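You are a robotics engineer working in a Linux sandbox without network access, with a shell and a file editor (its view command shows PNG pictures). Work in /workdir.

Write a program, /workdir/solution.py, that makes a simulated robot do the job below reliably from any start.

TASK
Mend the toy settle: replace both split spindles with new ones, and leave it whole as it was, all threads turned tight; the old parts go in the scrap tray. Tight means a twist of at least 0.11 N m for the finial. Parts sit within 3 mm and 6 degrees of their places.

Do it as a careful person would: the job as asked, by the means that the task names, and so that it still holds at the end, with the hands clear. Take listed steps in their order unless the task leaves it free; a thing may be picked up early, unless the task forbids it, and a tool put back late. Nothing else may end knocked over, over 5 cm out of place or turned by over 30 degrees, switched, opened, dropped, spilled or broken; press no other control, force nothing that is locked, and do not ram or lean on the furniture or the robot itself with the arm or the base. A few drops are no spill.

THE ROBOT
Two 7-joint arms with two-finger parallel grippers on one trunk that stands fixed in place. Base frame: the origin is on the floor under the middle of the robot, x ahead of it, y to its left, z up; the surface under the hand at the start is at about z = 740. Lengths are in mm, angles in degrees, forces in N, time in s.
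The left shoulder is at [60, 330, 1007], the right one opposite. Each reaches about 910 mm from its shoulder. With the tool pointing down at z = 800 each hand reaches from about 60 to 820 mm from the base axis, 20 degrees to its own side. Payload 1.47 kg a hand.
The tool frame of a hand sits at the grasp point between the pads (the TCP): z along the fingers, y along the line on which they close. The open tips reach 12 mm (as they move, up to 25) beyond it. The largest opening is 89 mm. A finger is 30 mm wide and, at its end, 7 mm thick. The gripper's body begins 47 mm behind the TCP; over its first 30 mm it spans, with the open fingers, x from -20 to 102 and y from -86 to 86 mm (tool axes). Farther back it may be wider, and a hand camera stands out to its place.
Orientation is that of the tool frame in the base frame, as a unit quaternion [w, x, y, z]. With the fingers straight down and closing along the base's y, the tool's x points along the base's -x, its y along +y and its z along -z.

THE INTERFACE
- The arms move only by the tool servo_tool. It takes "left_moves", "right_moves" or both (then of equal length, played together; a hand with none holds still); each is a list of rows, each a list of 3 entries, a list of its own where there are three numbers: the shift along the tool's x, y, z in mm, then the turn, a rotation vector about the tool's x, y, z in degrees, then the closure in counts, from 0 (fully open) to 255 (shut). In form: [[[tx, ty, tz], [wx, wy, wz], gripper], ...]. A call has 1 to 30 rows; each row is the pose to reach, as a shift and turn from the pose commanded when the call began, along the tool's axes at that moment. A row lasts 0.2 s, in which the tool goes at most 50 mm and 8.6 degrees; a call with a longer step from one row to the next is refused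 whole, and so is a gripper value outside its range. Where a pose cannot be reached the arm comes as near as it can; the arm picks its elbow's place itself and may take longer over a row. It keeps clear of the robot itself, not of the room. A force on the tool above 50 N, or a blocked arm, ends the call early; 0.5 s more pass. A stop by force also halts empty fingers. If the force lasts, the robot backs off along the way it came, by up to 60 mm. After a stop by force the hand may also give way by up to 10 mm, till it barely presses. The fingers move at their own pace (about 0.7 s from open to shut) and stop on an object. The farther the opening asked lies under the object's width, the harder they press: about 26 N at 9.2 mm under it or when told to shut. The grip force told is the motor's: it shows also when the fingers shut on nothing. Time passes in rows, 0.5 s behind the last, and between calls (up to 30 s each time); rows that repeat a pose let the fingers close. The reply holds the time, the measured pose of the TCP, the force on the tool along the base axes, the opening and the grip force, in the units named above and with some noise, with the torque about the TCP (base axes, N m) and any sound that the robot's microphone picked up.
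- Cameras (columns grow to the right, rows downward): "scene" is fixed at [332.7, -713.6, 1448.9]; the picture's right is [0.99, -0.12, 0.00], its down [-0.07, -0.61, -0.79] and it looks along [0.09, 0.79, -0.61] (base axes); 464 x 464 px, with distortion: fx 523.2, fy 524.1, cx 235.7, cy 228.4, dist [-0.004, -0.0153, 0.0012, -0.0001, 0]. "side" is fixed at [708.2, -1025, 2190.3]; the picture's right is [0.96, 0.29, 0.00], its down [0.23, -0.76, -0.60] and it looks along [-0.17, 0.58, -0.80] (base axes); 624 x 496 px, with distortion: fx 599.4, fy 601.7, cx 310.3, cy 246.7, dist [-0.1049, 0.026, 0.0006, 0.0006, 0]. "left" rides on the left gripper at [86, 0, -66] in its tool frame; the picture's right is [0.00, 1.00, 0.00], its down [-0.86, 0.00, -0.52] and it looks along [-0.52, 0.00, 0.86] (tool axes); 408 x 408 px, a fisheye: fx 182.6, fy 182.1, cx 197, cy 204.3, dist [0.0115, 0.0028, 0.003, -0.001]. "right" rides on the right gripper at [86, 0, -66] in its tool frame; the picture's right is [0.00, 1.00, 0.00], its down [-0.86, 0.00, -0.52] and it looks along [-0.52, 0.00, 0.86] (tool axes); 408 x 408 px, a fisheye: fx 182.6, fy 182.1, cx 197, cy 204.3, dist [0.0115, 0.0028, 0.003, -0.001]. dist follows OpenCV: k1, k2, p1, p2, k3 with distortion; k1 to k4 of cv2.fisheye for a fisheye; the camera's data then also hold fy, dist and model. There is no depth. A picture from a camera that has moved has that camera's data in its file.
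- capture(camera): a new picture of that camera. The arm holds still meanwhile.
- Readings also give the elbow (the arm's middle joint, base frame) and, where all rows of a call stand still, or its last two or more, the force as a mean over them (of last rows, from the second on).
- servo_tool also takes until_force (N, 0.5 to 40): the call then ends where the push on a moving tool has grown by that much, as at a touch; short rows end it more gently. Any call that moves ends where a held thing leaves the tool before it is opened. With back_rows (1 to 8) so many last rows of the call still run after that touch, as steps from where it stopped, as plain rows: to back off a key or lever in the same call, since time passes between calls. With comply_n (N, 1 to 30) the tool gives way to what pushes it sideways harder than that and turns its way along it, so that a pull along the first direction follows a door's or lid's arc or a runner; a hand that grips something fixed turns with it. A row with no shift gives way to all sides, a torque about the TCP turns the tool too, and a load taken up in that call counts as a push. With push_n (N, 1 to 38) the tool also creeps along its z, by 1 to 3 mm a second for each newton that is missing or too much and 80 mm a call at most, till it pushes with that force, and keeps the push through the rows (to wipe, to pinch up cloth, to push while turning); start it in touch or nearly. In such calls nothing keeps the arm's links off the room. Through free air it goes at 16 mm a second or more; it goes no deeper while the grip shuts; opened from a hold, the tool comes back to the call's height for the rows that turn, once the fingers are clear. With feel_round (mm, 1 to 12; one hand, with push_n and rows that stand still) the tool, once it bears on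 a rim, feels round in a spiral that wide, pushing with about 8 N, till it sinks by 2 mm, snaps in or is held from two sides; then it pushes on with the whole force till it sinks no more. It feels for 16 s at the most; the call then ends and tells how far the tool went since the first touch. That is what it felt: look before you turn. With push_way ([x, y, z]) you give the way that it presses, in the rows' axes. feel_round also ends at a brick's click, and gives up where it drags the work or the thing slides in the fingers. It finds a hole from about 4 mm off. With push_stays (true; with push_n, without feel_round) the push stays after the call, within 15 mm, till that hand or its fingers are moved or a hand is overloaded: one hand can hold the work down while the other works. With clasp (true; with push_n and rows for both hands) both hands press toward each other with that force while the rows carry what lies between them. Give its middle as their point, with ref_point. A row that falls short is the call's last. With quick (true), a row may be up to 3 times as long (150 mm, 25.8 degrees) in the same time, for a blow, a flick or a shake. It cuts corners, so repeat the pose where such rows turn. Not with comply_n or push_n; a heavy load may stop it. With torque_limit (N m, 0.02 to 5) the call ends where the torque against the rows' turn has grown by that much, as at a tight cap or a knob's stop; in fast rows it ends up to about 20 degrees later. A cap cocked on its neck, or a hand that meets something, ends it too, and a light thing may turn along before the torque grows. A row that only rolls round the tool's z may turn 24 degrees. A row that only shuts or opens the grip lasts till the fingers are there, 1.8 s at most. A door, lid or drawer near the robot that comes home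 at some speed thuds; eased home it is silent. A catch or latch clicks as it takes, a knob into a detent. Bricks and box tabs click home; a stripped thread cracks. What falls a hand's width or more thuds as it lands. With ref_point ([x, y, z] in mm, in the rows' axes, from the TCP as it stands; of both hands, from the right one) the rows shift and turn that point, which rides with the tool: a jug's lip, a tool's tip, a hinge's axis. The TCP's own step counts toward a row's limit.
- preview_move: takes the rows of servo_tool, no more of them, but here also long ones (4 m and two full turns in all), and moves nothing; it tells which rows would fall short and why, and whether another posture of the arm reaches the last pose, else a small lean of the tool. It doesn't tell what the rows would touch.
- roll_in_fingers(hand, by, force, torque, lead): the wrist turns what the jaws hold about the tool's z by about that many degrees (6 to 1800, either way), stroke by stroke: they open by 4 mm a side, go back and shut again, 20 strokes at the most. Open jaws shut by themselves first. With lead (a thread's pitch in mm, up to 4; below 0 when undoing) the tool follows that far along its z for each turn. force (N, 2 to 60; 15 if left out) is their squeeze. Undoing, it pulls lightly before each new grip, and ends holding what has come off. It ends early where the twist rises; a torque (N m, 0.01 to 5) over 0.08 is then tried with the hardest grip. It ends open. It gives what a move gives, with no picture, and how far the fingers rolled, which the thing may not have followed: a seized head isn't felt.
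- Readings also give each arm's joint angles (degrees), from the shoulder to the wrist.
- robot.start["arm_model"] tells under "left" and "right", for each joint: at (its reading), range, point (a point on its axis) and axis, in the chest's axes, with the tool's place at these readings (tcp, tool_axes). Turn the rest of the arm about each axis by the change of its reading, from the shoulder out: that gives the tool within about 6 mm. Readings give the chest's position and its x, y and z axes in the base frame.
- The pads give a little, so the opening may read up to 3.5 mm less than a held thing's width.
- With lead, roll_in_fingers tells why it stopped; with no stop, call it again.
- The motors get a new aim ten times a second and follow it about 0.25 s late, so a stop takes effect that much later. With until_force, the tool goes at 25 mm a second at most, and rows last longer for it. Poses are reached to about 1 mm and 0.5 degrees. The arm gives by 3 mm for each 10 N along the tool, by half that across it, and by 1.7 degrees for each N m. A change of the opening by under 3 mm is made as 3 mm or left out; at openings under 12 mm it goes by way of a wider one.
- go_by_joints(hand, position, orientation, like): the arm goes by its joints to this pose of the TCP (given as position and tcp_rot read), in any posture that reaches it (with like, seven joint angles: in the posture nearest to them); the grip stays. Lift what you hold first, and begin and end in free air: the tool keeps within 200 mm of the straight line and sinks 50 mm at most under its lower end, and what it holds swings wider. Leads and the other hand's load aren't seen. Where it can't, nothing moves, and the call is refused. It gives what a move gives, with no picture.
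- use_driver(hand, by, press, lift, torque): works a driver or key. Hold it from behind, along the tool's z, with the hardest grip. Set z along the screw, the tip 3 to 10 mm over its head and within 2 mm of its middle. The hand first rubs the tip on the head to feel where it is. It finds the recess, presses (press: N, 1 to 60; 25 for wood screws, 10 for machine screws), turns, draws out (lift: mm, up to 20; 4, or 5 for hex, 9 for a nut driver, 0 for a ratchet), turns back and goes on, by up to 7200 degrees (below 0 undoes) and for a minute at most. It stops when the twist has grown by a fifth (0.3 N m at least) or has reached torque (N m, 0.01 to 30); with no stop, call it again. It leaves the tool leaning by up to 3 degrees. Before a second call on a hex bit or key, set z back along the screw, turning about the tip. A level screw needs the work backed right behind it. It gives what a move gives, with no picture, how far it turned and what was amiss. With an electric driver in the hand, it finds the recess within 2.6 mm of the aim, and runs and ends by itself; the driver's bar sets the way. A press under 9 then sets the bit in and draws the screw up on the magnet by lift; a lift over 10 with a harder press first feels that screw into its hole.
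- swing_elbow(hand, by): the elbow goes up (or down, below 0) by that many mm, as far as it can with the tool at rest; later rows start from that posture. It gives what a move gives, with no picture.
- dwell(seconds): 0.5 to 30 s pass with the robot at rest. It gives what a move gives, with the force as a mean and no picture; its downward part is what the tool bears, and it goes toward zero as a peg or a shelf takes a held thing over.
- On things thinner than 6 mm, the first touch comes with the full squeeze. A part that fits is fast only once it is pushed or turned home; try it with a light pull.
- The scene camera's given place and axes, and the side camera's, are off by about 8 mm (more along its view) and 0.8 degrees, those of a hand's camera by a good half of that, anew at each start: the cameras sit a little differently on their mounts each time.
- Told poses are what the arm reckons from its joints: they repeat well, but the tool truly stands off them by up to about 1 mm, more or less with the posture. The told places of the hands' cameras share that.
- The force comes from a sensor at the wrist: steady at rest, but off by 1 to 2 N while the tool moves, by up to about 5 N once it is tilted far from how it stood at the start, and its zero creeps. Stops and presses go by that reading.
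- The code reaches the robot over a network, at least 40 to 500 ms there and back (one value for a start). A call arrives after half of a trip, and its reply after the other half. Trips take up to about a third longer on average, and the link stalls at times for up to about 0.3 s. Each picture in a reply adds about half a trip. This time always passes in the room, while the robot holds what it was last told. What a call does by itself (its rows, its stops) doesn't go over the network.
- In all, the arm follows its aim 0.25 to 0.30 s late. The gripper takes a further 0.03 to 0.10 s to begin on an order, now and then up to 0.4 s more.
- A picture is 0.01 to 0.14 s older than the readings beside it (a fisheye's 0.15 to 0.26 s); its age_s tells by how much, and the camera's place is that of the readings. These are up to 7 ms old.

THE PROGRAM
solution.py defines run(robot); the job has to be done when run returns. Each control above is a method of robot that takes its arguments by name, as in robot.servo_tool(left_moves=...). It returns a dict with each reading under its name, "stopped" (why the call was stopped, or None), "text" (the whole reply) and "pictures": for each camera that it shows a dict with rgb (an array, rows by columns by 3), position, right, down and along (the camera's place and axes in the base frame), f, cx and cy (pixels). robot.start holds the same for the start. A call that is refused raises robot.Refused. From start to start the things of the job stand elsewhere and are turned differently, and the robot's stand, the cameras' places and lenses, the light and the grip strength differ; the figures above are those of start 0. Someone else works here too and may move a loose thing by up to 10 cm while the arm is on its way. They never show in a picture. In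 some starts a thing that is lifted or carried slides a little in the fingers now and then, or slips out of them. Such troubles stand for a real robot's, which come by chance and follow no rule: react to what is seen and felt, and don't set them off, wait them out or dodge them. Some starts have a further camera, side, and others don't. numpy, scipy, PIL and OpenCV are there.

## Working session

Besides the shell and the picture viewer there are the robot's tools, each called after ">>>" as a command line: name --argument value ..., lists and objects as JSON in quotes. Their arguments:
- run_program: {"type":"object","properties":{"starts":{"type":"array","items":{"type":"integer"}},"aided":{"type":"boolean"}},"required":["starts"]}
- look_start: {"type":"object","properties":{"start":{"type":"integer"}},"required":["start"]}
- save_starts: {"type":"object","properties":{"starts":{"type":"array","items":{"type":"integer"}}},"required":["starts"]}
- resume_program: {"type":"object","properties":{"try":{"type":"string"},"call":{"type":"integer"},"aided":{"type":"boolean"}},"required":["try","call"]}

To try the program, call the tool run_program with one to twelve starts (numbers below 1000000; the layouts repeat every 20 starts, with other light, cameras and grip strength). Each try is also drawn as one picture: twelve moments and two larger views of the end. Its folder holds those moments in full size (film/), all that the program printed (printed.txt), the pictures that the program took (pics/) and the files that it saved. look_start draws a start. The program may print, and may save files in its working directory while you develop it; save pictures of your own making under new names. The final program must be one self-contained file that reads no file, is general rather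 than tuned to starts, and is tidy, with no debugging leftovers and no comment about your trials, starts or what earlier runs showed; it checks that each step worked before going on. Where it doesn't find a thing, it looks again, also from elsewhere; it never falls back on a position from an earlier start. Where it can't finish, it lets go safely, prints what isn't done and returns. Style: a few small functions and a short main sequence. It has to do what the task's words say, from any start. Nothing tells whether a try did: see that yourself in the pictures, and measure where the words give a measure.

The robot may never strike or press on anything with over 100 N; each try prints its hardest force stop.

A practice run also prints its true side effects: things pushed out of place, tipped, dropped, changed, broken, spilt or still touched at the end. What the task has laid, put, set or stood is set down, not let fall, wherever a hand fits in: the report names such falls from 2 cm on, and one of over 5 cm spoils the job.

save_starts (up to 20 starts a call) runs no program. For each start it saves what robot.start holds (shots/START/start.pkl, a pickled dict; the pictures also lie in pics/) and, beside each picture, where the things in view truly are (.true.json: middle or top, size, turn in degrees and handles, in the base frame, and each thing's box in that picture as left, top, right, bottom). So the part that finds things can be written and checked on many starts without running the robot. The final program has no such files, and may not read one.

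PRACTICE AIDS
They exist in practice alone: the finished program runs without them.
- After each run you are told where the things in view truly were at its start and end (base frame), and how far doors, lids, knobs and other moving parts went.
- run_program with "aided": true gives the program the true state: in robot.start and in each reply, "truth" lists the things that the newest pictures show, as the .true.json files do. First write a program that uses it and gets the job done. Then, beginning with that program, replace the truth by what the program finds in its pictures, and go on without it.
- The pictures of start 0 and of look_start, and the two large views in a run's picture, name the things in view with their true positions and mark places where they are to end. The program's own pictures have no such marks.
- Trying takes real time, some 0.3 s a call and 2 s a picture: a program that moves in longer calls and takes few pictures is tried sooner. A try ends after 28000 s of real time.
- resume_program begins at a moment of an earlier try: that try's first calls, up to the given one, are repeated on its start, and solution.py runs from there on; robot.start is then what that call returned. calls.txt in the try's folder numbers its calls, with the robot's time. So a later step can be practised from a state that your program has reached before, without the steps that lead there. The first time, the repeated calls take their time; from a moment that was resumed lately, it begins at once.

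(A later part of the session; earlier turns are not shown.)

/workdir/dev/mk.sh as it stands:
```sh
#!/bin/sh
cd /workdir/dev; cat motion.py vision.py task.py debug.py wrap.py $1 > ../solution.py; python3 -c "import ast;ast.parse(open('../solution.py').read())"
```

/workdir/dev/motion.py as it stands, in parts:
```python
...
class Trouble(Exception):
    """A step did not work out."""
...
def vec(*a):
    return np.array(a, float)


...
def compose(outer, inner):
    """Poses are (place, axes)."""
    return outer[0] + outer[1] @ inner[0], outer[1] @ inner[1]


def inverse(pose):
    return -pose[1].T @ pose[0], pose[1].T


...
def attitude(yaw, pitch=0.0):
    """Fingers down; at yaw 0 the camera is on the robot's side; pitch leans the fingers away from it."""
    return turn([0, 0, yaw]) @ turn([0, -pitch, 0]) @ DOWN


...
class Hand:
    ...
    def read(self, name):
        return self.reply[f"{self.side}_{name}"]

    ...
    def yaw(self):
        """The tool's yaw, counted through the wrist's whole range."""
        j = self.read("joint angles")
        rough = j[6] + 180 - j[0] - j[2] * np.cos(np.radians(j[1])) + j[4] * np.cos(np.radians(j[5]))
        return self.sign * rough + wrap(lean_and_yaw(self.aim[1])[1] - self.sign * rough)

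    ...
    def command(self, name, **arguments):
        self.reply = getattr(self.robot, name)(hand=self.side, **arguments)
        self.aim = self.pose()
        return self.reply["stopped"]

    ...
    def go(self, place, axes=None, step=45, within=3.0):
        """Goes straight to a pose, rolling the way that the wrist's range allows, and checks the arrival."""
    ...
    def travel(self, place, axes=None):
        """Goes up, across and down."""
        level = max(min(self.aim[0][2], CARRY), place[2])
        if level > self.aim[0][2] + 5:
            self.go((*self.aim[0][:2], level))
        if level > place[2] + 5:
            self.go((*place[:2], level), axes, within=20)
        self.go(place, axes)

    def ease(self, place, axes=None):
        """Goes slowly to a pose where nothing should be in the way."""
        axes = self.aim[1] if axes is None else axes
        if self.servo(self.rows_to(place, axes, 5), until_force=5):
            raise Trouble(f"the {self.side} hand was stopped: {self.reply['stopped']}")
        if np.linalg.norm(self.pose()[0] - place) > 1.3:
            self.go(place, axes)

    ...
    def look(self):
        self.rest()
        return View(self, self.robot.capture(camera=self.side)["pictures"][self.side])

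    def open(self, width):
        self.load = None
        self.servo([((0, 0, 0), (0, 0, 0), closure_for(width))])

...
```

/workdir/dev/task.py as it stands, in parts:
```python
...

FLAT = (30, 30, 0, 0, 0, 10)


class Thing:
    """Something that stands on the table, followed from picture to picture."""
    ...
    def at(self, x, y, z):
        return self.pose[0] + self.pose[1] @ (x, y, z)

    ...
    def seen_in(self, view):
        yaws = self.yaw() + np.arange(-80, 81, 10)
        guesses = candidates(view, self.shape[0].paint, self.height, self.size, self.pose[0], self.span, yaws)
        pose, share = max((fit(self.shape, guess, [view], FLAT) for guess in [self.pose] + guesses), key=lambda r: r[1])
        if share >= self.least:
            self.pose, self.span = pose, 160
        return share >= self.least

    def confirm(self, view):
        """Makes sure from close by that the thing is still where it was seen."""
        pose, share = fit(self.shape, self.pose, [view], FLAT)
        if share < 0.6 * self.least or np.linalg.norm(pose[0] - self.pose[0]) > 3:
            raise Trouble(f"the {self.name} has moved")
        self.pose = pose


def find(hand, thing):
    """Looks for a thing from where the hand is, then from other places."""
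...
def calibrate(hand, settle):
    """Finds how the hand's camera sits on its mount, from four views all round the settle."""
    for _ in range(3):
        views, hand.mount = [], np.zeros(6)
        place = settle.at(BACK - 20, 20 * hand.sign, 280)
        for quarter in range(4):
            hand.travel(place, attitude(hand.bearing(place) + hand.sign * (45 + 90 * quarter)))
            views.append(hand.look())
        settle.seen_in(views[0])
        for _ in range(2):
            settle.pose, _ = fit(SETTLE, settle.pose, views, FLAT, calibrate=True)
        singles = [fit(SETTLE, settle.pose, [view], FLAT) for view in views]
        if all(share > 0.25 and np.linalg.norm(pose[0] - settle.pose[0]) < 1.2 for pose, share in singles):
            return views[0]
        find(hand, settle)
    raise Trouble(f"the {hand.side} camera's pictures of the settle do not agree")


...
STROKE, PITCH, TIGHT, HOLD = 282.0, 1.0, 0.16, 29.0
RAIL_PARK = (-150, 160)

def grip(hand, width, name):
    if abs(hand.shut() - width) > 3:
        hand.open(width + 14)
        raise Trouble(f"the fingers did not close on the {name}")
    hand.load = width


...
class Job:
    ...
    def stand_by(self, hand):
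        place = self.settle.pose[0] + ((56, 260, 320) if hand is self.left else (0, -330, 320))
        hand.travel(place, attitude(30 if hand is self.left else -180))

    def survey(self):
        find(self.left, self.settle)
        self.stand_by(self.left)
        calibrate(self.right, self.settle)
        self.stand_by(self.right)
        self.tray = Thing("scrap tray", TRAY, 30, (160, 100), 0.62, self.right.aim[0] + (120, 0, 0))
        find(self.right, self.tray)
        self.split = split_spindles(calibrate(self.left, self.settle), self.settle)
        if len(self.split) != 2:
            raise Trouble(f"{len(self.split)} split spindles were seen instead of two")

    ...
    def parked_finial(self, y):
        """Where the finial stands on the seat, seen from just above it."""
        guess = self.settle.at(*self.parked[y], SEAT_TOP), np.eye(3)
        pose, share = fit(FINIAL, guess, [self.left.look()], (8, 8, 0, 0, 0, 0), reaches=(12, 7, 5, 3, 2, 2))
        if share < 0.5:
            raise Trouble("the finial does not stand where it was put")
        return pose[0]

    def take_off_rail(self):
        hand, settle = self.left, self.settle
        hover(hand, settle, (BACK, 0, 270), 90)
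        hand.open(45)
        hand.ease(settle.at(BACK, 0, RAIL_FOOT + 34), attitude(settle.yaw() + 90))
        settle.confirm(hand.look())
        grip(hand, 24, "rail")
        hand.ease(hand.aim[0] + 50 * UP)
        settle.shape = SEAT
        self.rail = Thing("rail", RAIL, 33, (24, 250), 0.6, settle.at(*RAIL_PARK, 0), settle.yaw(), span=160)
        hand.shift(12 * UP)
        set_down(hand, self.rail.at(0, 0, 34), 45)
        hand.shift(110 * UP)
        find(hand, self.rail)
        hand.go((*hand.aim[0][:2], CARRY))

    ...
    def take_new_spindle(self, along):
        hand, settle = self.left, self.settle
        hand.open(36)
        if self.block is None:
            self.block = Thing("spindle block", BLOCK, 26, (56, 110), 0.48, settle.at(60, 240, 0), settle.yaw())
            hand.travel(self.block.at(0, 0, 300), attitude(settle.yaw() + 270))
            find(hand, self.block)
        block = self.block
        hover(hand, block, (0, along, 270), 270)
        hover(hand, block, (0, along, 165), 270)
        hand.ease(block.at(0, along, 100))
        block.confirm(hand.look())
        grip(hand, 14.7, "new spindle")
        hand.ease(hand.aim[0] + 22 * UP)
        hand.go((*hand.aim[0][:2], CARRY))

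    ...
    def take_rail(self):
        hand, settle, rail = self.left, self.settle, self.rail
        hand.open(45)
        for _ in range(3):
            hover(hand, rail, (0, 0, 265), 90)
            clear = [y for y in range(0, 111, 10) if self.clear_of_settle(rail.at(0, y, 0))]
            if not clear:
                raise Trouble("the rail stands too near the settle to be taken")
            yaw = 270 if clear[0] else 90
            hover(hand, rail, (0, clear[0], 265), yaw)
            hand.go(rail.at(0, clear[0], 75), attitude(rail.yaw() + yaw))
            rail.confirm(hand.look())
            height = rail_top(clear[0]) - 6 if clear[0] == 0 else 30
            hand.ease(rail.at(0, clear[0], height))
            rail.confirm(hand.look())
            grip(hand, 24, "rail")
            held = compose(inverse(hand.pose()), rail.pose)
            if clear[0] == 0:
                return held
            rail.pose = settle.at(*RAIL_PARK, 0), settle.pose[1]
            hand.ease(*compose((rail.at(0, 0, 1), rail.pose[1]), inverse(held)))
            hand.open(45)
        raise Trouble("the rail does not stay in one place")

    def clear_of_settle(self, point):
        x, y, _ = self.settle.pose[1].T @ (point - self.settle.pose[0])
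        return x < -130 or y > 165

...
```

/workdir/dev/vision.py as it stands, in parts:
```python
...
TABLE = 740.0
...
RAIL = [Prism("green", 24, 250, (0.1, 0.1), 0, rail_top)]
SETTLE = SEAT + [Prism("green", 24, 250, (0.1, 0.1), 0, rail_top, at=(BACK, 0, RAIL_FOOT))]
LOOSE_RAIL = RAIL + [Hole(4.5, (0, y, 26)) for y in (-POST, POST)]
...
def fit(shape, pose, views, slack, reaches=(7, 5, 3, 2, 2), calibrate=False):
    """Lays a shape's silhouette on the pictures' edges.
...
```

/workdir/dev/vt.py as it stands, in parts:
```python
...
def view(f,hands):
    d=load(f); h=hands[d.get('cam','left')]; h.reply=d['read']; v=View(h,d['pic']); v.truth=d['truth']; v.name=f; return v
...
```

```bash
cd /workdir/dev; python3 - <<'E'
m=open('motion.py').read()
m=m.replace('''        if level > place[2] + 5:
            self.go((*place[:2], level), axes, within=20)
        self.go(place, axes)
''','''        self.raise_elbow()
        if level > place[2] + 5:
            self.go((*place[:2], level), axes, within=20)
        self.go(place, axes)
        self.raise_elbow()

    def raise_elbow(self):
        """Keeps the elbow from straying out to the side, where the room may end."""
        angles = self.read("joint angles")
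        if angles[1] < -12 and abs(angles[2]) > 30:
            aim = self.aim
            self.command("swing_elbow", by=150)
            self.aim = aim
''')
open('motion.py','w').write(m)
t=open('task.py').read()
t=t.replace("RAIL_PARK = (-150, 160)","RAIL_PARK = (-160, -110)")
t=t.replace('''FLAT = (30, 30, 0, 0, 0, 10)
''','''FLAT = (30, 30, 0, 0, 0, 10)
WIDE = (14, 10, 7, 5, 3, 2, 2)
''')
t=t.replace('''        pose, share = max((fit(self.shape, guess, [view], FLAT) for guess in [self.pose] + guesses), key=lambda r: r[1])
        if share >= self.least:
            self.pose, self.span = pose, 160
''','''        slack = FLAT if view.hand.mount.any() else (30, 30, 10, 0, 0, 10)
        pose, share = max((fit(self.shape, guess, [view], slack) for guess in [self.pose] + guesses), key=lambda r: r[1])
        if share >= self.least:
            self.pose, self.span = (vec(*pose[0][:2], TABLE), pose[1]), 160
''')
t=t.replace('''        settle.seen_in(views[0])
        for _ in range(2):
            settle.pose, _ = fit(SETTLE, settle.pose, views, FLAT, calibrate=True)
''','''        for _ in range(2):
            settle.pose, _ = fit(SETTLE, settle.pose, views, FLAT, WIDE, calibrate=True)
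''')
t=t.replace('''            return views[0]
        find(hand, settle)''','''            return views[0]
        hand.mount = np.zeros(6)
        find(hand, settle)''')
t=t.replace("views, hand.mount = [], np.zeros(6)","views = []")
t=t.replace("share > 0.25 and np.linalg","share > 0.35 and np.linalg")
t=t.replace("(0, -330, 320)","(0, -400, 320)").replace("self.right.aim[0] + (120, 0, 0))","self.right.aim[0] + (120, 100, 0))")
t=t.replace('Thing("rail", RAIL, 33','Thing("rail", LOOSE_RAIL, 33')
t=t.replace("(56, 110), 0.48","(56, 110), 0.42")
t=t.replace("reaches=(12, 7, 5, 3, 2, 2)","WIDE")
a=t.index("            clear = [y for y in range"); b=t.index("            rail.pose = settle.at(*RAIL_PARK")
t=t[:a]+'''            clear = [y for y in range(0, -111, -10) if self.clear_of_settle(rail.at(0, y, 0))]
            if not clear:
                raise Trouble("the rail stands too near the settle to be taken")
            y = clear[0]
            hand.go(rail.at(0, y, 265), attitude(rail.yaw() + 90))
            hand.go(rail.at(0, y, 120))
            rail.confirm(hand.look())
            hand.ease(rail.at(0, y, 34 if y == 0 else 30))
            rail.confirm(hand.look())
            grip(hand, 24, "rail")
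            held = compose(inverse(hand.pose()), rail.pose)
            if y == 0:
                return held
'''+t[b:]
t=t.replace("return x < -130 or y > 165","return x < -130 or y < -160")
open('task.py','w').write(t)
E
./mk.sh
```

```text
(no output)
```

>>> run_program --starts '[8,10,18,19,0,1,21,23,24,25,26,29]' --aided true

```text
start 8: the program ran to its end; ended at 436 s after 293 calls; force stops 0; side effects: none; picture: runs/018_start8/film.png
truly, at the start (base frame, mm): toy settle seat middle [510.0, 40.0, 841.0], turned -90.0 degrees; cream spindle middle [546.0, 112.0, 867.0], turned -90.0 degrees; cream spindle middle [590.0, 295.0, 805.0], turned -90.0 degrees; cream spindle middle [546.0, 40.0, 867.0], turned -90.0 degrees; cream spindle middle [546.0, 4.0, 867.0], turned -90.0 degrees; cream spindle middle [590.0, 245.0, 805.0], turned -90.0 degrees; crest rail middle [546.0, 40.0, 928.0], turned -90.0 degrees; finial middle [546.0, 148.0, 950.0], turned -90.0 degrees; finial middle [546.0, -68.0, 950.0], turned -90.0 degrees; split spindle middle [546.0, 76.0, 867.0], turned -90.0 degrees; split spindle middle [546.0, -32.0, 867.0], turned -90.0 degrees; scrap top [674.0, -229.0, 745.0], turned -103.0 degrees; stubby wax brush middle [415.0, -300.0, 783.0], turned -90.0 degrees
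truly, at the end (base frame, mm): toy settle seat middle [511.0, 41.0, 841.0], turned -89.0 degrees; cream spindle middle [546.0, 114.0, 867.0], turned -89.0 degrees; cream spindle middle [549.0, -30.0, 867.0], turned 61.0 degrees; cream spindle middle [547.0, 42.0, 867.0], turned -89.0 degrees; cream spindle middle [548.0, 6.0, 867.0], turned -89.0 degrees; cream spindle middle [546.0, 78.0, 867.0], turned 61.0 degrees; crest rail middle [410.0, 60.0, 760.0], turned -68.0 degrees; finial middle [478.0, 132.0, 844.0], turned 68.0 degrees; finial middle [480.0, -51.0, 844.0], turned 86.0 degrees; split spindle middle [674.0, -210.0, 753.0], turned -101.0 degrees; split spindle middle [666.0, -248.0, 753.0], turned -103.0 degrees; scrap top [674.0, -229.0, 745.0], turned -103.0 degrees; stubby wax brush middle [415.0, -300.0, 783.0], turned -90.0 degrees; brown wax pot middle [455.0, -360.0, 766.0], turned -90.0 degrees; white wax pot middle [455.0, -440.0, 766.0], turned -90.0 degrees; yellow wax pot middle [455.0, -520.0, 766.0], turned -90.0 degrees
   (trouble t=433.4 call 288: a part slipped out of the left hand in go.servo.check_load)
not finished: a part slipped out of the left hand
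t 435.6 calls 293 real 523

start 10: the program ran to its end; ended at 689 s after 408 calls; force stops 0; side effects: none; picture: runs/018_start10/film.png
truly, at the start (base frame, mm): toy settle seat middle [410.0, 40.0, 841.0], turned -90.0 degrees; cream spindle middle [446.0, 112.0, 867.0], turned -90.0 degrees; cream spindle middle [490.0, 295.0, 805.0], turned -90.0 degrees; cream spindle middle [446.0, 40.0, 867.0], turned -90.0 degrees; cream spindle middle [446.0, 4.0, 867.0], turned -90.0 degrees; cream spindle middle [490.0, 245.0, 805.0], turned -90.0 degrees; crest rail middle [446.0, 40.0, 928.0], turned -90.0 degrees; finial middle [446.0, 148.0, 950.0], turned -90.0 degrees; finial middle [446.0, -68.0, 950.0], turned -90.0 degrees; split spindle middle [446.0, 76.0, 867.0], turned -90.0 degrees; split spindle middle [446.0, -32.0, 867.0], turned -90.0 degrees; scrap top [498.0, -206.0, 745.0], turned -94.0 degrees; stubby wax brush middle [315.0, -300.0, 783.0], turned -90.0 degrees
truly, at the end (base frame, mm): toy settle seat middle [413.0, 42.0, 841.0], turned -91.0 degrees; cream spindle middle [450.0, 112.0, 867.0], turned -91.0 degrees; cream spindle middle [447.0, -31.0, 867.0], turned 58.0 degrees; cream spindle middle [448.0, 41.0, 867.0], turned -91.0 degrees; cream spindle middle [448.0, 5.0, 867.0], turned -91.0 degrees; cream spindle middle [450.0, 77.0, 867.0], turned 59.0 degrees; crest rail middle [449.0, 41.0, 928.0], turned -91.0 degrees; finial middle [451.0, 149.0, 950.0], turned -7.0 degrees; finial middle [446.0, -67.0, 950.0], turned -2.0 degrees; split spindle middle [495.0, -192.0, 753.0], turned -94.0 degrees; split spindle middle [493.0, -223.0, 753.0], turned -94.0 degrees; scrap top [498.0, -206.0,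 745.0], turned -94.0 degrees; stubby wax brush middle [315.0, -300.0, 783.0], turned -90.0 degrees; brown wax pot middle [355.0, -360.0, 766.0], turned -90.0 degrees; spindle block middle [490.0, 270.0, 753.0], turned -90.0 degrees; white wax pot middle [355.0, -440.0, 766.0], turned -90.0 degrees
turned 2164.5393066170855
turned 2165.7356420163824
done
t 688.7 calls 408 real 816

start 18: the program ran to its end; ended at 741 s after 411 calls; force stops 0; side effects: none; picture: runs/018_start18/film.png
truly, at the start (base frame, mm): toy settle seat middle [410.0, 90.0, 841.0], turned -90.0 degrees; cream spindle middle [446.0, 162.0, 867.0], turned -90.0 degrees; cream spindle middle [513.0, 346.0, 805.0], turned -91.0 degrees; cream spindle middle [446.0, 90.0, 867.0], turned -90.0 degrees; cream spindle middle [446.0, 54.0, 867.0], turned -90.0 degrees; cream spindle middle [512.0, 296.0, 805.0], turned -91.0 degrees; crest rail middle [446.0, 90.0, 928.0], turned -90.0 degrees; finial middle [446.0, 198.0, 950.0], turned -90.0 degrees; finial middle [446.0, -18.0, 950.0], turned -90.0 degrees; split spindle middle [446.0, 126.0, 867.0], turned -90.0 degrees; split spindle middle [446.0, 18.0, 867.0], turned -90.0 degrees; scrap top [498.0, -167.0, 745.0], turned -94.0 degrees; spindle block middle [513.0, 321.0, 753.0], turned -91.0 degrees; stubby wax brush middle [315.0, -250.0, 783.0], turned -90.0 degrees; wooden clothes peg middle [575.0, 408.0, 748.0], turned -88.0 degrees; leaflet middle [713.0, 140.0, 873.0], turned -85.0 degrees
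truly, at the end (base frame, mm): toy settle seat middle [410.0, 89.0, 841.0], turned -91.0 degrees; cream spindle middle [447.0, 160.0, 867.0], turned -91.0 degrees; cream spindle middle [444.0, 16.0, 867.0], turned 59.0 degrees; cream spindle middle [446.0, 88.0, 867.0], turned -91.0 degrees; cream spindle middle [445.0, 53.0, 867.0], turned -91.0 degrees; cream spindle middle [447.0, 124.0, 867.0], turned 59.0 degrees; crest rail middle [446.0, 88.0, 928.0], turned -91.0 degrees; finial middle [448.0, 196.0, 950.0], turned -18.0 degrees; finial middle [444.0, -20.0, 950.0], turned -16.0 degrees; split spindle middle [496.0, -150.0, 753.0], turned -94.0 degrees; split spindle middle [494.0, -182.0, 753.0], turned -94.0 degrees; scrap top [498.0, -167.0, 745.0], turned -94.0 degrees; stubby wax brush middle [315.0, -250.0, 783.0], turned -90.0 degrees; brown wax pot middle [355.0, -310.0, 766.0], turned -90.0 degrees; white wax pot middle [355.0, -390.0, 766.0], turned -90.0 degrees; spindle block middle [513.0, 321.0, 753.0], turned -91.0 degrees
turned 2163.1915060604165
turned 2161.376716692034
done
t 740.7 calls 411 real 880

start 19: the program ran to its end; ended at 421 s after 297 calls; force stops 0; side effects: none; picture: runs/018_start19/film.png
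truly, at the start (base frame, mm): toy settle seat middle [410.0, 40.0, 841.0], turned -90.0 degrees; cream spindle middle [446.0, 112.0, 867.0], turned -90.0 degrees; cream spindle middle [515.0, 293.0, 805.0], turned -83.0 degrees; cream spindle middle [446.0, 40.0, 867.0], turned -90.0 degrees; cream spindle middle [446.0, 4.0, 867.0], turned -90.0 degrees; cream spindle middle [522.0, 243.0, 805.0], turned -83.0 degrees; crest rail middle [446.0, 40.0, 928.0], turned -90.0 degrees; finial middle [446.0, 148.0, 950.0], turned -90.0 degrees; finial middle [446.0, -68.0, 950.0], turned -90.0 degrees; split spindle middle [446.0, 76.0, 867.0], turned -90.0 degrees; split spindle middle [446.0, -32.0, 867.0], turned -90.0 degrees; scrap top [495.0, -228.0, 745.0], turned -84.0 degrees; stubby wax brush middle [315.0, -300.0, 783.0], turned -90.0 degrees; spindle block middle [519.0, 268.0, 753.0], turned -83.0 degrees
truly, at the end (base frame, mm): toy settle seat middle [411.0, 40.0, 841.0], turned -90.0 degrees; cream spindle middle [446.0, 112.0, 867.0], turned -90.0 degrees; cream spindle middle [447.0, -32.0, 867.0], turned 43.0 degrees; cream spindle middle [447.0, 40.0, 867.0], turned -90.0 degrees; cream spindle middle [447.0, 4.0, 867.0], turned -90.0 degrees; cream spindle middle [446.0, 76.0, 867.0], turned 45.0 degrees; crest rail middle [253.0, -72.0, 760.0], turned -91.0 degrees; finial middle [378.0, 131.0, 844.0], turned 71.0 degrees; finial middle [378.0, -52.0, 844.0], turned 93.0 degrees; split spindle middle [489.0, -213.0, 753.0], turned -85.0 degrees; split spindle middle [494.0, -246.0, 753.0], turned -85.0 degrees; scrap top [495.0, -228.0, 745.0], turned -84.0 degrees; stubby wax brush middle [315.0, -300.0, 783.0], turned -90.0 degrees; brown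 wax pot middle [355.0, -360.0, 766.0], turned -90.0 degrees; white wax pot middle [355.0, -440.0, 766.0], turned -90.0 degrees; scrap tray middle [495.0, -228.0, 755.0], turned -84.0 degrees
   (trouble t=418.4 call 292: a part slipped out of the left hand in go.servo.check_load)
not finished: a part slipped out of the left hand
t 420.6 calls 297 real 504

start 0: the program ran to its end; ended at 720 s after 437 calls; force stops 0; side effects: none; picture: runs/018_start0/film.png
truly, at the start (base frame, mm): toy settle seat middle [410.0, 40.0, 841.0], turned -90.0 degrees; cream spindle middle [446.0, 112.0, 867.0], turned -90.0 degrees; cream spindle middle [490.0, 295.0, 805.0], turned -90.0 degrees; cream spindle middle [446.0, 40.0, 867.0], turned -90.0 degrees; cream spindle middle [446.0, 4.0, 867.0], turned -90.0 degrees; cream spindle middle [490.0, 245.0, 805.0], turned -90.0 degrees; crest rail middle [446.0, 40.0, 928.0], turned -90.0 degrees; finial middle [446.0, 148.0, 950.0], turned -90.0 degrees; finial middle [446.0, -68.0, 950.0], turned -90.0 degrees; split spindle middle [446.0, 76.0, 867.0], turned -90.0 degrees; split spindle middle [446.0, -32.0, 867.0], turned -90.0 degrees; scrap top [517.0, -221.0, 745.0], turned -75.0 degrees; stubby wax brush middle [315.0, -300.0, 783.0], turned -90.0 degrees; spindle block middle [490.0, 270.0, 753.0], turned -90.0 degrees; scrap tray middle [517.0, -221.0, 755.0], turned -75.0 degrees
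truly, at the end (base frame, mm): toy settle seat middle [411.0, 41.0, 841.0], turned -90.0 degrees; cream spindle middle [448.0, 113.0, 867.0], turned -90.0 degrees; cream spindle middle [447.0, -31.0, 867.0], turned 60.0 degrees; cream spindle middle [447.0, 41.0, 867.0], turned -90.0 degrees; cream spindle middle [447.0, 5.0, 867.0], turned -90.0 degrees; cream spindle middle [448.0, 77.0, 867.0], turned 60.0 degrees; crest rail middle [447.0, 41.0, 928.0], turned -90.0 degrees; finial middle [448.0, 149.0, 950.0], turned -12.0 degrees; finial middle [447.0, -67.0, 950.0], turned -11.0 degrees; split spindle middle [510.0, -201.0, 753.0], turned -75.0 degrees; split spindle middle [518.0, -240.0, 753.0], turned -76.0 degrees; scrap top [517.0, -221.0, 745.0], turned -75.0 degrees; stubby wax brush middle [315.0, -300.0, 783.0], turned -90.0 degrees; brown wax pot middle [355.0, -360.0, 766.0], turned -90.0 degrees; spindle block middle [490.0, 270.0, 753.0], turned -90.0 degrees; white wax pot middle [355.0, -440.0, 766.0], turned -90.0 degrees
turned 2167.066860532382
turned 2167.0777657795434
done
t 720.1 calls 437 real 913

start 1: the program ran to its end; ended at 642 s after 407 calls; force stops 0; side effects: none; picture: runs/018_start1/film.png
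truly, at the start (base frame, mm): toy settle seat middle [410.0, 40.0, 841.0], turned -90.0 degrees; cream spindle middle [446.0, 112.0, 867.0], turned -90.0 degrees; cream spindle middle [511.0, 286.0, 805.0], turned -84.0 degrees; cream spindle middle [446.0, 40.0, 867.0], turned -90.0 degrees; cream spindle middle [446.0, 4.0, 867.0], turned -90.0 degrees; cream spindle middle [516.0, 236.0, 805.0], turned -84.0 degrees; crest rail middle [446.0, 40.0, 928.0], turned -90.0 degrees; finial middle [446.0, 148.0, 950.0], turned -90.0 degrees; finial middle [446.0, -68.0, 950.0], turned -90.0 degrees; split spindle middle [446.0, 76.0, 867.0], turned -90.0 degrees; split spindle middle [446.0, -32.0, 867.0], turned -90.0 degrees; scrap top [517.0, -249.0, 745.0], turned -101.0 degrees; stubby wax brush middle [315.0, -300.0, 783.0], turned -90.0 degrees
truly, at the end (base frame, mm): toy settle seat middle [411.0, 40.0, 841.0], turned -90.0 degrees; cream spindle middle [448.0, 112.0, 867.0], turned -90.0 degrees; cream spindle middle [447.0, -32.0, 867.0], turned 60.0 degrees; cream spindle middle [447.0, 40.0, 867.0], turned -90.0 degrees; cream spindle middle [447.0, 4.0, 867.0], turned -90.0 degrees; cream spindle middle [448.0, 76.0, 867.0], turned 60.0 degrees; crest rail middle [447.0, 39.0, 928.0], turned -90.0 degrees; finial middle [448.0, 148.0, 950.0], turned -8.0 degrees; finial middle [447.0, -68.0, 950.0], turned -5.0 degrees; split spindle middle [517.0, -233.0, 753.0], turned -102.0 degrees; split spindle middle [510.0, -268.0, 753.0], turned -102.0 degrees; scrap top [517.0, -249.0, 745.0], turned -101.0 degrees; stubby wax brush middle [315.0, -300.0, 783.0], turned -90.0 degrees; brown wax pot middle [355.0, -360.0, 766.0], turned -90.0 degrees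; white wax pot middle [355.0, -440.0, 766.0], turned -90.0 degrees; spindle block middle [513.0, 261.0, 753.0], turned -84.0 degrees
turned 2166.206331867976
turned 2166.3386585133885
done
t 641.5 calls 407 real 774

start 21: the program ran to its end; ended at 554 s after 297 calls; force stops 0; side effects: none; picture: runs/018_start21/film.png
truly, at the start (base frame, mm): toy settle seat middle [410.0, 40.0, 841.0], turned -90.0 degrees; cream spindle middle [446.0, 112.0, 867.0], turned -90.0 degrees; cream spindle middle [511.0, 286.0, 805.0], turned -84.0 degrees; cream spindle middle [446.0, 40.0, 867.0], turned -90.0 degrees; cream spindle middle [446.0, 4.0, 867.0], turned -90.0 degrees; cream spindle middle [516.0, 236.0, 805.0], turned -84.0 degrees; crest rail middle [446.0, 40.0, 928.0], turned -90.0 degrees; finial middle [446.0, 148.0, 950.0], turned -90.0 degrees; finial middle [446.0, -68.0, 950.0], turned -90.0 degrees; split spindle middle [446.0, 76.0, 867.0], turned -90.0 degrees; split spindle middle [446.0, -32.0, 867.0], turned -90.0 degrees; scrap top [517.0, -249.0, 745.0], turned -101.0 degrees; stubby wax brush middle [315.0, -300.0, 783.0], turned -90.0 degrees; brown wax pot middle [355.0, -360.0, 766.0], turned -90.0 degrees; scrap tray middle [517.0, -249.0, 755.0], turned -101.0 degrees; spindle block middle [513.0, 261.0, 753.0], turned -84.0 degrees
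truly, at the end (base frame, mm): toy settle seat middle [410.0, 39.0, 841.0], turned -90.0 degrees; cream spindle middle [446.0, 111.0, 867.0], turned -90.0 degrees; cream spindle middle [447.0, -32.0, 867.0], turned 61.0 degrees; cream spindle middle [446.0, 40.0, 867.0], turned -90.0 degrees; cream spindle middle [447.0, 4.0, 867.0], turned -90.0 degrees; cream spindle middle [446.0, 75.0, 867.0], turned 60.0 degrees; crest rail middle [343.0, -12.0, 752.0], turned -112.0 degrees; finial middle [378.0, 131.0, 844.0], turned 78.0 degrees; finial middle [378.0, -52.0, 844.0], turned 91.0 degrees; split spindle middle [517.0, -227.0, 752.0], turned -101.0 degrees; split spindle middle [509.0, -264.0, 753.0], turned -101.0 degrees; scrap top [517.0, -249.0, 745.0], turned -101.0 degrees; stubby wax brush middle [315.0, -300.0, 783.0], turned -90.0 degrees; brown wax pot middle [355.0, -360.0, 766.0], turned -90.0 degrees; white wax pot middle [355.0, -440.0, 766.0], turned -90.0 degrees; yellow wax pot middle [355.0, -520.0, 766.0], turned -90.0 degrees
   (trouble t=549.0 call 292: a part slipped out of the left hand in go.servo.check_load)
not finished: a part slipped out of the left hand
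t 552.6 calls 297 real 612

start 23: the program ran to its end; ended at 673 s after 409 calls; force stops 0; side effects: none; picture: runs/018_start23/film.png
truly, at the start (base frame, mm): toy settle seat middle [410.0, 40.0, 841.0], turned -90.0 degrees; cream spindle middle [446.0, 112.0, 867.0], turned -90.0 degrees; cream spindle middle [523.0, 281.0, 805.0], turned -84.0 degrees; cream spindle middle [446.0, 40.0, 867.0], turned -90.0 degrees; cream spindle middle [446.0, 4.0, 867.0], turned -90.0 degrees; cream spindle middle [528.0, 232.0, 805.0], turned -84.0 degrees; crest rail middle [446.0, 40.0, 928.0], turned -90.0 degrees; finial middle [446.0, 148.0, 950.0], turned -90.0 degrees; finial middle [446.0, -68.0, 950.0], turned -90.0 degrees; split spindle middle [446.0, 76.0, 867.0], turned -90.0 degrees; split spindle middle [446.0, -32.0, 867.0], turned -90.0 degrees; scrap top [575.0, -246.0, 745.0], turned -70.0 degrees; stubby wax brush middle [315.0, -300.0, 783.0], turned -90.0 degrees; brown wax pot middle [355.0, -360.0, 766.0], turned -90.0 degrees
truly, at the end (base frame, mm): toy settle seat middle [412.0, 40.0, 841.0], turned -91.0 degrees; cream spindle middle [449.0, 111.0, 867.0], turned -90.0 degrees; cream spindle middle [447.0, -33.0, 867.0], turned 59.0 degrees; cream spindle middle [448.0, 39.0, 867.0], turned -91.0 degrees; cream spindle middle [448.0, 3.0, 867.0], turned -90.0 degrees; cream spindle middle [448.0, 75.0, 867.0], turned 59.0 degrees; crest rail middle [448.0, 39.0, 928.0], turned -91.0 degrees; finial middle [449.0, 147.0, 950.0], turned -5.0 degrees; finial middle [447.0, -69.0, 950.0], turned -14.0 degrees; split spindle middle [567.0, -231.0, 753.0], turned -70.0 degrees; split spindle middle [577.0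, -262.0, 753.0], turned -70.0 degrees; scrap top [575.0, -246.0, 745.0], turned -70.0 degrees; stubby wax brush middle [315.0, -300.0, 783.0], turned -90.0 degrees; brown wax pot middle [355.0, -360.0, 766.0], turned -90.0 degrees; white wax pot middle [355.0, -440.0, 766.0], turned -90.0 degrees; spindle block middle [525.0, 256.0, 753.0], turned -84.0 degrees
turned 2164.282578427465
turned 2163.954708364331
done
t 673.1 calls 409 real 813

start 24: the program ran to its end; ended at 788 s after 405 calls; force stops 0; side effects: none; picture: runs/018_start24/film.png
truly, at the start (base frame, mm): toy settle seat middle [460.0, 40.0, 841.0], turned -90.0 degrees; cream spindle middle [496.0, 112.0, 867.0], turned -90.0 degrees; cream spindle middle [560.0, 299.0, 805.0], turned -81.0 degrees; cream spindle middle [496.0, 40.0, 867.0], turned -90.0 degrees; cream spindle middle [496.0, 4.0, 867.0], turned -90.0 degrees; cream spindle middle [568.0, 250.0, 805.0], turned -81.0 degrees; crest rail middle [496.0, 40.0, 928.0], turned -90.0 degrees; finial middle [496.0, 148.0, 950.0], turned -90.0 degrees; finial middle [496.0, -68.0, 950.0], turned -90.0 degrees; split spindle middle [496.0, 76.0, 867.0], turned -90.0 degrees; split spindle middle [496.0, -32.0, 867.0], turned -90.0 degrees; scrap top [614.0, -244.0, 745.0], turned -97.0 degrees; stubby wax brush middle [365.0, -300.0, 783.0], turned -90.0 degrees
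truly, at the end (base frame, mm): toy settle seat middle [458.0, 41.0, 841.0], turned -92.0 degrees; cream spindle middle [497.0, 112.0, 867.0], turned -92.0 degrees; cream spindle middle [492.0, -31.0, 867.0], turned 59.0 degrees; cream spindle middle [494.0, 40.0, 867.0], turned -92.0 degrees; cream spindle middle [493.0, 4.0, 867.0], turned -92.0 degrees; cream spindle middle [496.0, 76.0, 867.0], turned 58.0 degrees; crest rail middle [494.0, 41.0, 928.0], turned -92.0 degrees; finial middle [498.0, 148.0, 950.0], turned -9.0 degrees; finial middle [491.0, -68.0, 950.0], turned -12.0 degrees; split spindle middle [614.0, -227.0, 753.0], turned -96.0 degrees; split spindle middle [609.0, -260.0, 753.0], turned -97.0 degrees; scrap top [614.0, -244.0, 745.0], turned -97.0 degrees; stubby wax brush middle [365.0, -300.0, 783.0], turned -90.0 degrees; brown wax pot middle [405.0, -360.0, 766.0], turned -90.0 degrees; white wax pot middle [405.0, -440.0, 766.0], turned -90.0 degrees; spindle block middle [564.0, 274.0, 753.0], turned -81.0 degrees
turned 2166.8094969731596
turned 2162.5451132246726
done
t 787.6 calls 405 real 916

start 25: the program ran to its end; ended at 643 s after 413 calls; force stops 0; side effects: none; picture: runs/018_start25/film.png
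truly, at the start (base frame, mm): toy settle seat middle [410.0, 40.0, 841.0], turned -90.0 degrees; cream spindle middle [446.0, 112.0, 867.0], turned -90.0 degrees; cream spindle middle [528.0, 280.0, 805.0], turned -93.0 degrees; cream spindle middle [446.0, 40.0, 867.0], turned -90.0 degrees; cream spindle middle [446.0, 4.0, 867.0], turned -90.0 degrees; cream spindle middle [525.0, 230.0, 805.0], turned -93.0 degrees; crest rail middle [446.0, 40.0, 928.0], turned -90.0 degrees; finial middle [446.0, 148.0, 950.0], turned -90.0 degrees; finial middle [446.0, -68.0, 950.0], turned -90.0 degrees; split spindle middle [446.0, 76.0, 867.0], turned -90.0 degrees; split spindle middle [446.0, -32.0, 867.0], turned -90.0 degrees; scrap top [491.0, -232.0, 745.0], turned -88.0 degrees; spindle block middle [527.0, 255.0, 753.0], turned -93.0 degrees; stubby wax brush middle [315.0, -300.0, 783.0], turned -90.0 degrees
truly, at the end (base frame, mm): toy settle seat middle [409.0, 41.0, 841.0], turned -90.0 degrees; cream spindle middle [446.0, 112.0, 867.0], turned -91.0 degrees; cream spindle middle [445.0, -31.0, 867.0], turned 59.0 degrees; cream spindle middle [445.0, 41.0, 867.0], turned -90.0 degrees; cream spindle middle [445.0, 5.0, 867.0], turned -90.0 degrees; cream spindle middle [446.0, 76.0, 867.0], turned 59.0 degrees; crest rail middle [445.0, 41.0, 928.0], turned -90.0 degrees; finial middle [446.0, 149.0, 950.0], turned -10.0 degrees; finial middle [444.0, -67.0, 950.0], turned 4.0 degrees; split spindle middle [487.0, -217.0, 753.0], turned -88.0 degrees; split spindle middle [487.0, -248.0, 753.0], turned -88.0 degrees; scrap top [491.0, -232.0, 745.0], turned -88.0 degrees; stubby wax brush middle [315.0, -300.0, 783.0], turned -90.0 degrees; brown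 wax pot middle [355.0, -360.0, 766.0], turned -90.0 degrees; white wax pot middle [355.0, -440.0, 766.0], turned -90.0 degrees; spindle block middle [527.0, 255.0, 753.0], turned -93.0 degrees
turned 2166.34351317866
turned 2158.515715379363
done
t 643.3 calls 413 real 787

start 26: the program ran to its end; ended at 439 s after 299 calls; force stops 0; side effects: ws rail is still touched; picture: runs/018_start26/film.png
truly, at the start (base frame, mm): toy settle seat middle [410.0, 90.0, 841.0], turned -90.0 degrees; cream spindle middle [446.0, 162.0, 867.0], turned -90.0 degrees; cream spindle middle [497.0, 344.0, 805.0], turned -88.0 degrees; cream spindle middle [446.0, 90.0, 867.0], turned -90.0 degrees; cream spindle middle [446.0, 54.0, 867.0], turned -90.0 degrees; cream spindle middle [498.0, 294.0, 805.0], turned -88.0 degrees; crest rail middle [446.0, 90.0, 928.0], turned -90.0 degrees; finial middle [446.0, 198.0, 950.0], turned -90.0 degrees; finial middle [446.0, -18.0, 950.0], turned -90.0 degrees; split spindle middle [446.0, 126.0, 867.0], turned -90.0 degrees; split spindle middle [446.0, 18.0, 867.0], turned -90.0 degrees; scrap top [532.0, -157.0, 745.0], turned -77.0 degrees
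truly, at the end (base frame, mm): toy settle seat middle [410.0, 88.0, 841.0], turned -90.0 degrees; cream spindle middle [446.0, 160.0, 867.0], turned -90.0 degrees; cream spindle middle [447.0, 16.0, 867.0], turned 60.0 degrees; cream spindle middle [446.0, 89.0, 867.0], turned -89.0 degrees; cream spindle middle [446.0, 53.0, 867.0], turned -89.0 degrees; cream spindle middle [446.0, 124.0, 867.0], turned 83.0 degrees; crest rail middle [170.0, 88.0, 747.0], turned -90.0 degrees; finial middle [378.0, 180.0, 844.0], turned 65.0 degrees; finial middle [378.0, -5.0, 844.0], turned 88.0 degrees; split spindle middle [524.0, -139.0, 753.0], turned -76.0 degrees; split spindle middle [531.0, -172.0, 753.0], turned -77.0 degrees; scrap top [532.0, -157.0, 745.0], turned -77.0 degrees; stubby wax brush middle [315.0, -250.0, 783.0], turned -90.0 degrees; brown wax pot middle [355.0, -310.0, 766.0], turned -90.0 degrees; white wax pot middle [355.0, -390.0, 766.0], turned -90.0 degrees; yellow wax pot middle [355.0, -470.0, 766.0], turned -90.0 degrees
   (trouble t=436.7 call 294: a part slipped out of the left hand in go.servo.check_load)
not finished: a part slipped out of the left hand
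t 439.1 calls 299 real 489

start 29: the program ran to its end; ended at 290 s after 167 calls; force stops 0; side effects: none; picture: runs/018_start29/film.png
truly, at the start (base frame, mm): toy settle seat middle [410.0, 40.0, 841.0], turned -90.0 degrees; cream spindle middle [446.0, 112.0, 867.0], turned -90.0 degrees; cream spindle middle [490.0, 295.0, 805.0], turned -90.0 degrees; cream spindle middle [446.0, 40.0, 867.0], turned -90.0 degrees; cream spindle middle [446.0, 4.0, 867.0], turned -90.0 degrees; cream spindle middle [490.0, 245.0, 805.0], turned -90.0 degrees; crest rail middle [446.0, 40.0, 928.0], turned -90.0 degrees; finial middle [446.0, 148.0, 950.0], turned -90.0 degrees; finial middle [446.0, -68.0, 950.0], turned -90.0 degrees; split spindle middle [446.0, 76.0, 867.0], turned -90.0 degrees; split spindle middle [446.0, -32.0, 867.0], turned -90.0 degrees; scrap top [515.0, -221.0, 745.0], turned -94.0 degrees; stubby wax brush middle [315.0, -300.0, 783.0], turned -90.0 degrees; spindle block middle [490.0, 270.0, 753.0], turned -90.0 degrees
truly, at the end (base frame, mm): toy settle seat middle [411.0, 40.0, 841.0], turned -90.0 degrees; cream spindle middle [447.0, 112.0, 867.0], turned -90.0 degrees; cream spindle middle [490.0, 295.0, 805.0], turned -90.0 degrees; cream spindle middle [447.0, 40.0, 867.0], turned -90.0 degrees; cream spindle middle [447.0, 4.0, 867.0], turned -90.0 degrees; cream spindle middle [490.0, 245.0, 805.0], turned -90.0 degrees; crest rail middle [251.0, -71.0, 760.0], turned -90.0 degrees; finial middle [379.0, 131.0, 844.0], turned 71.0 degrees; finial middle [378.0, -52.0, 844.0], turned 92.0 degrees; split spindle middle [447.0, 76.0, 867.0], turned -90.0 degrees; split spindle middle [298.0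, -219.0, 748.0], turned -151.0 degrees; scrap top [515.0, -221.0, 745.0], turned -94.0 degrees; scrap tray middle [515.0, -221.0, 755.0], turned -94.0 degrees; spindle block middle [490.0, 270.0, 753.0], turned -90.0 degrees; stubby wax brush middle [315.0, -300.0, 783.0], turned -90.0 degrees; wooden clothes peg middle [575.0, 358.0, 748.0], turned -88.0 degrees
   (trouble t=286.5 call 162: a part slipped out of the right hand in go.servo.check_load)
not finished: a part slipped out of the right hand
t 289.2 calls 167 real 331
```

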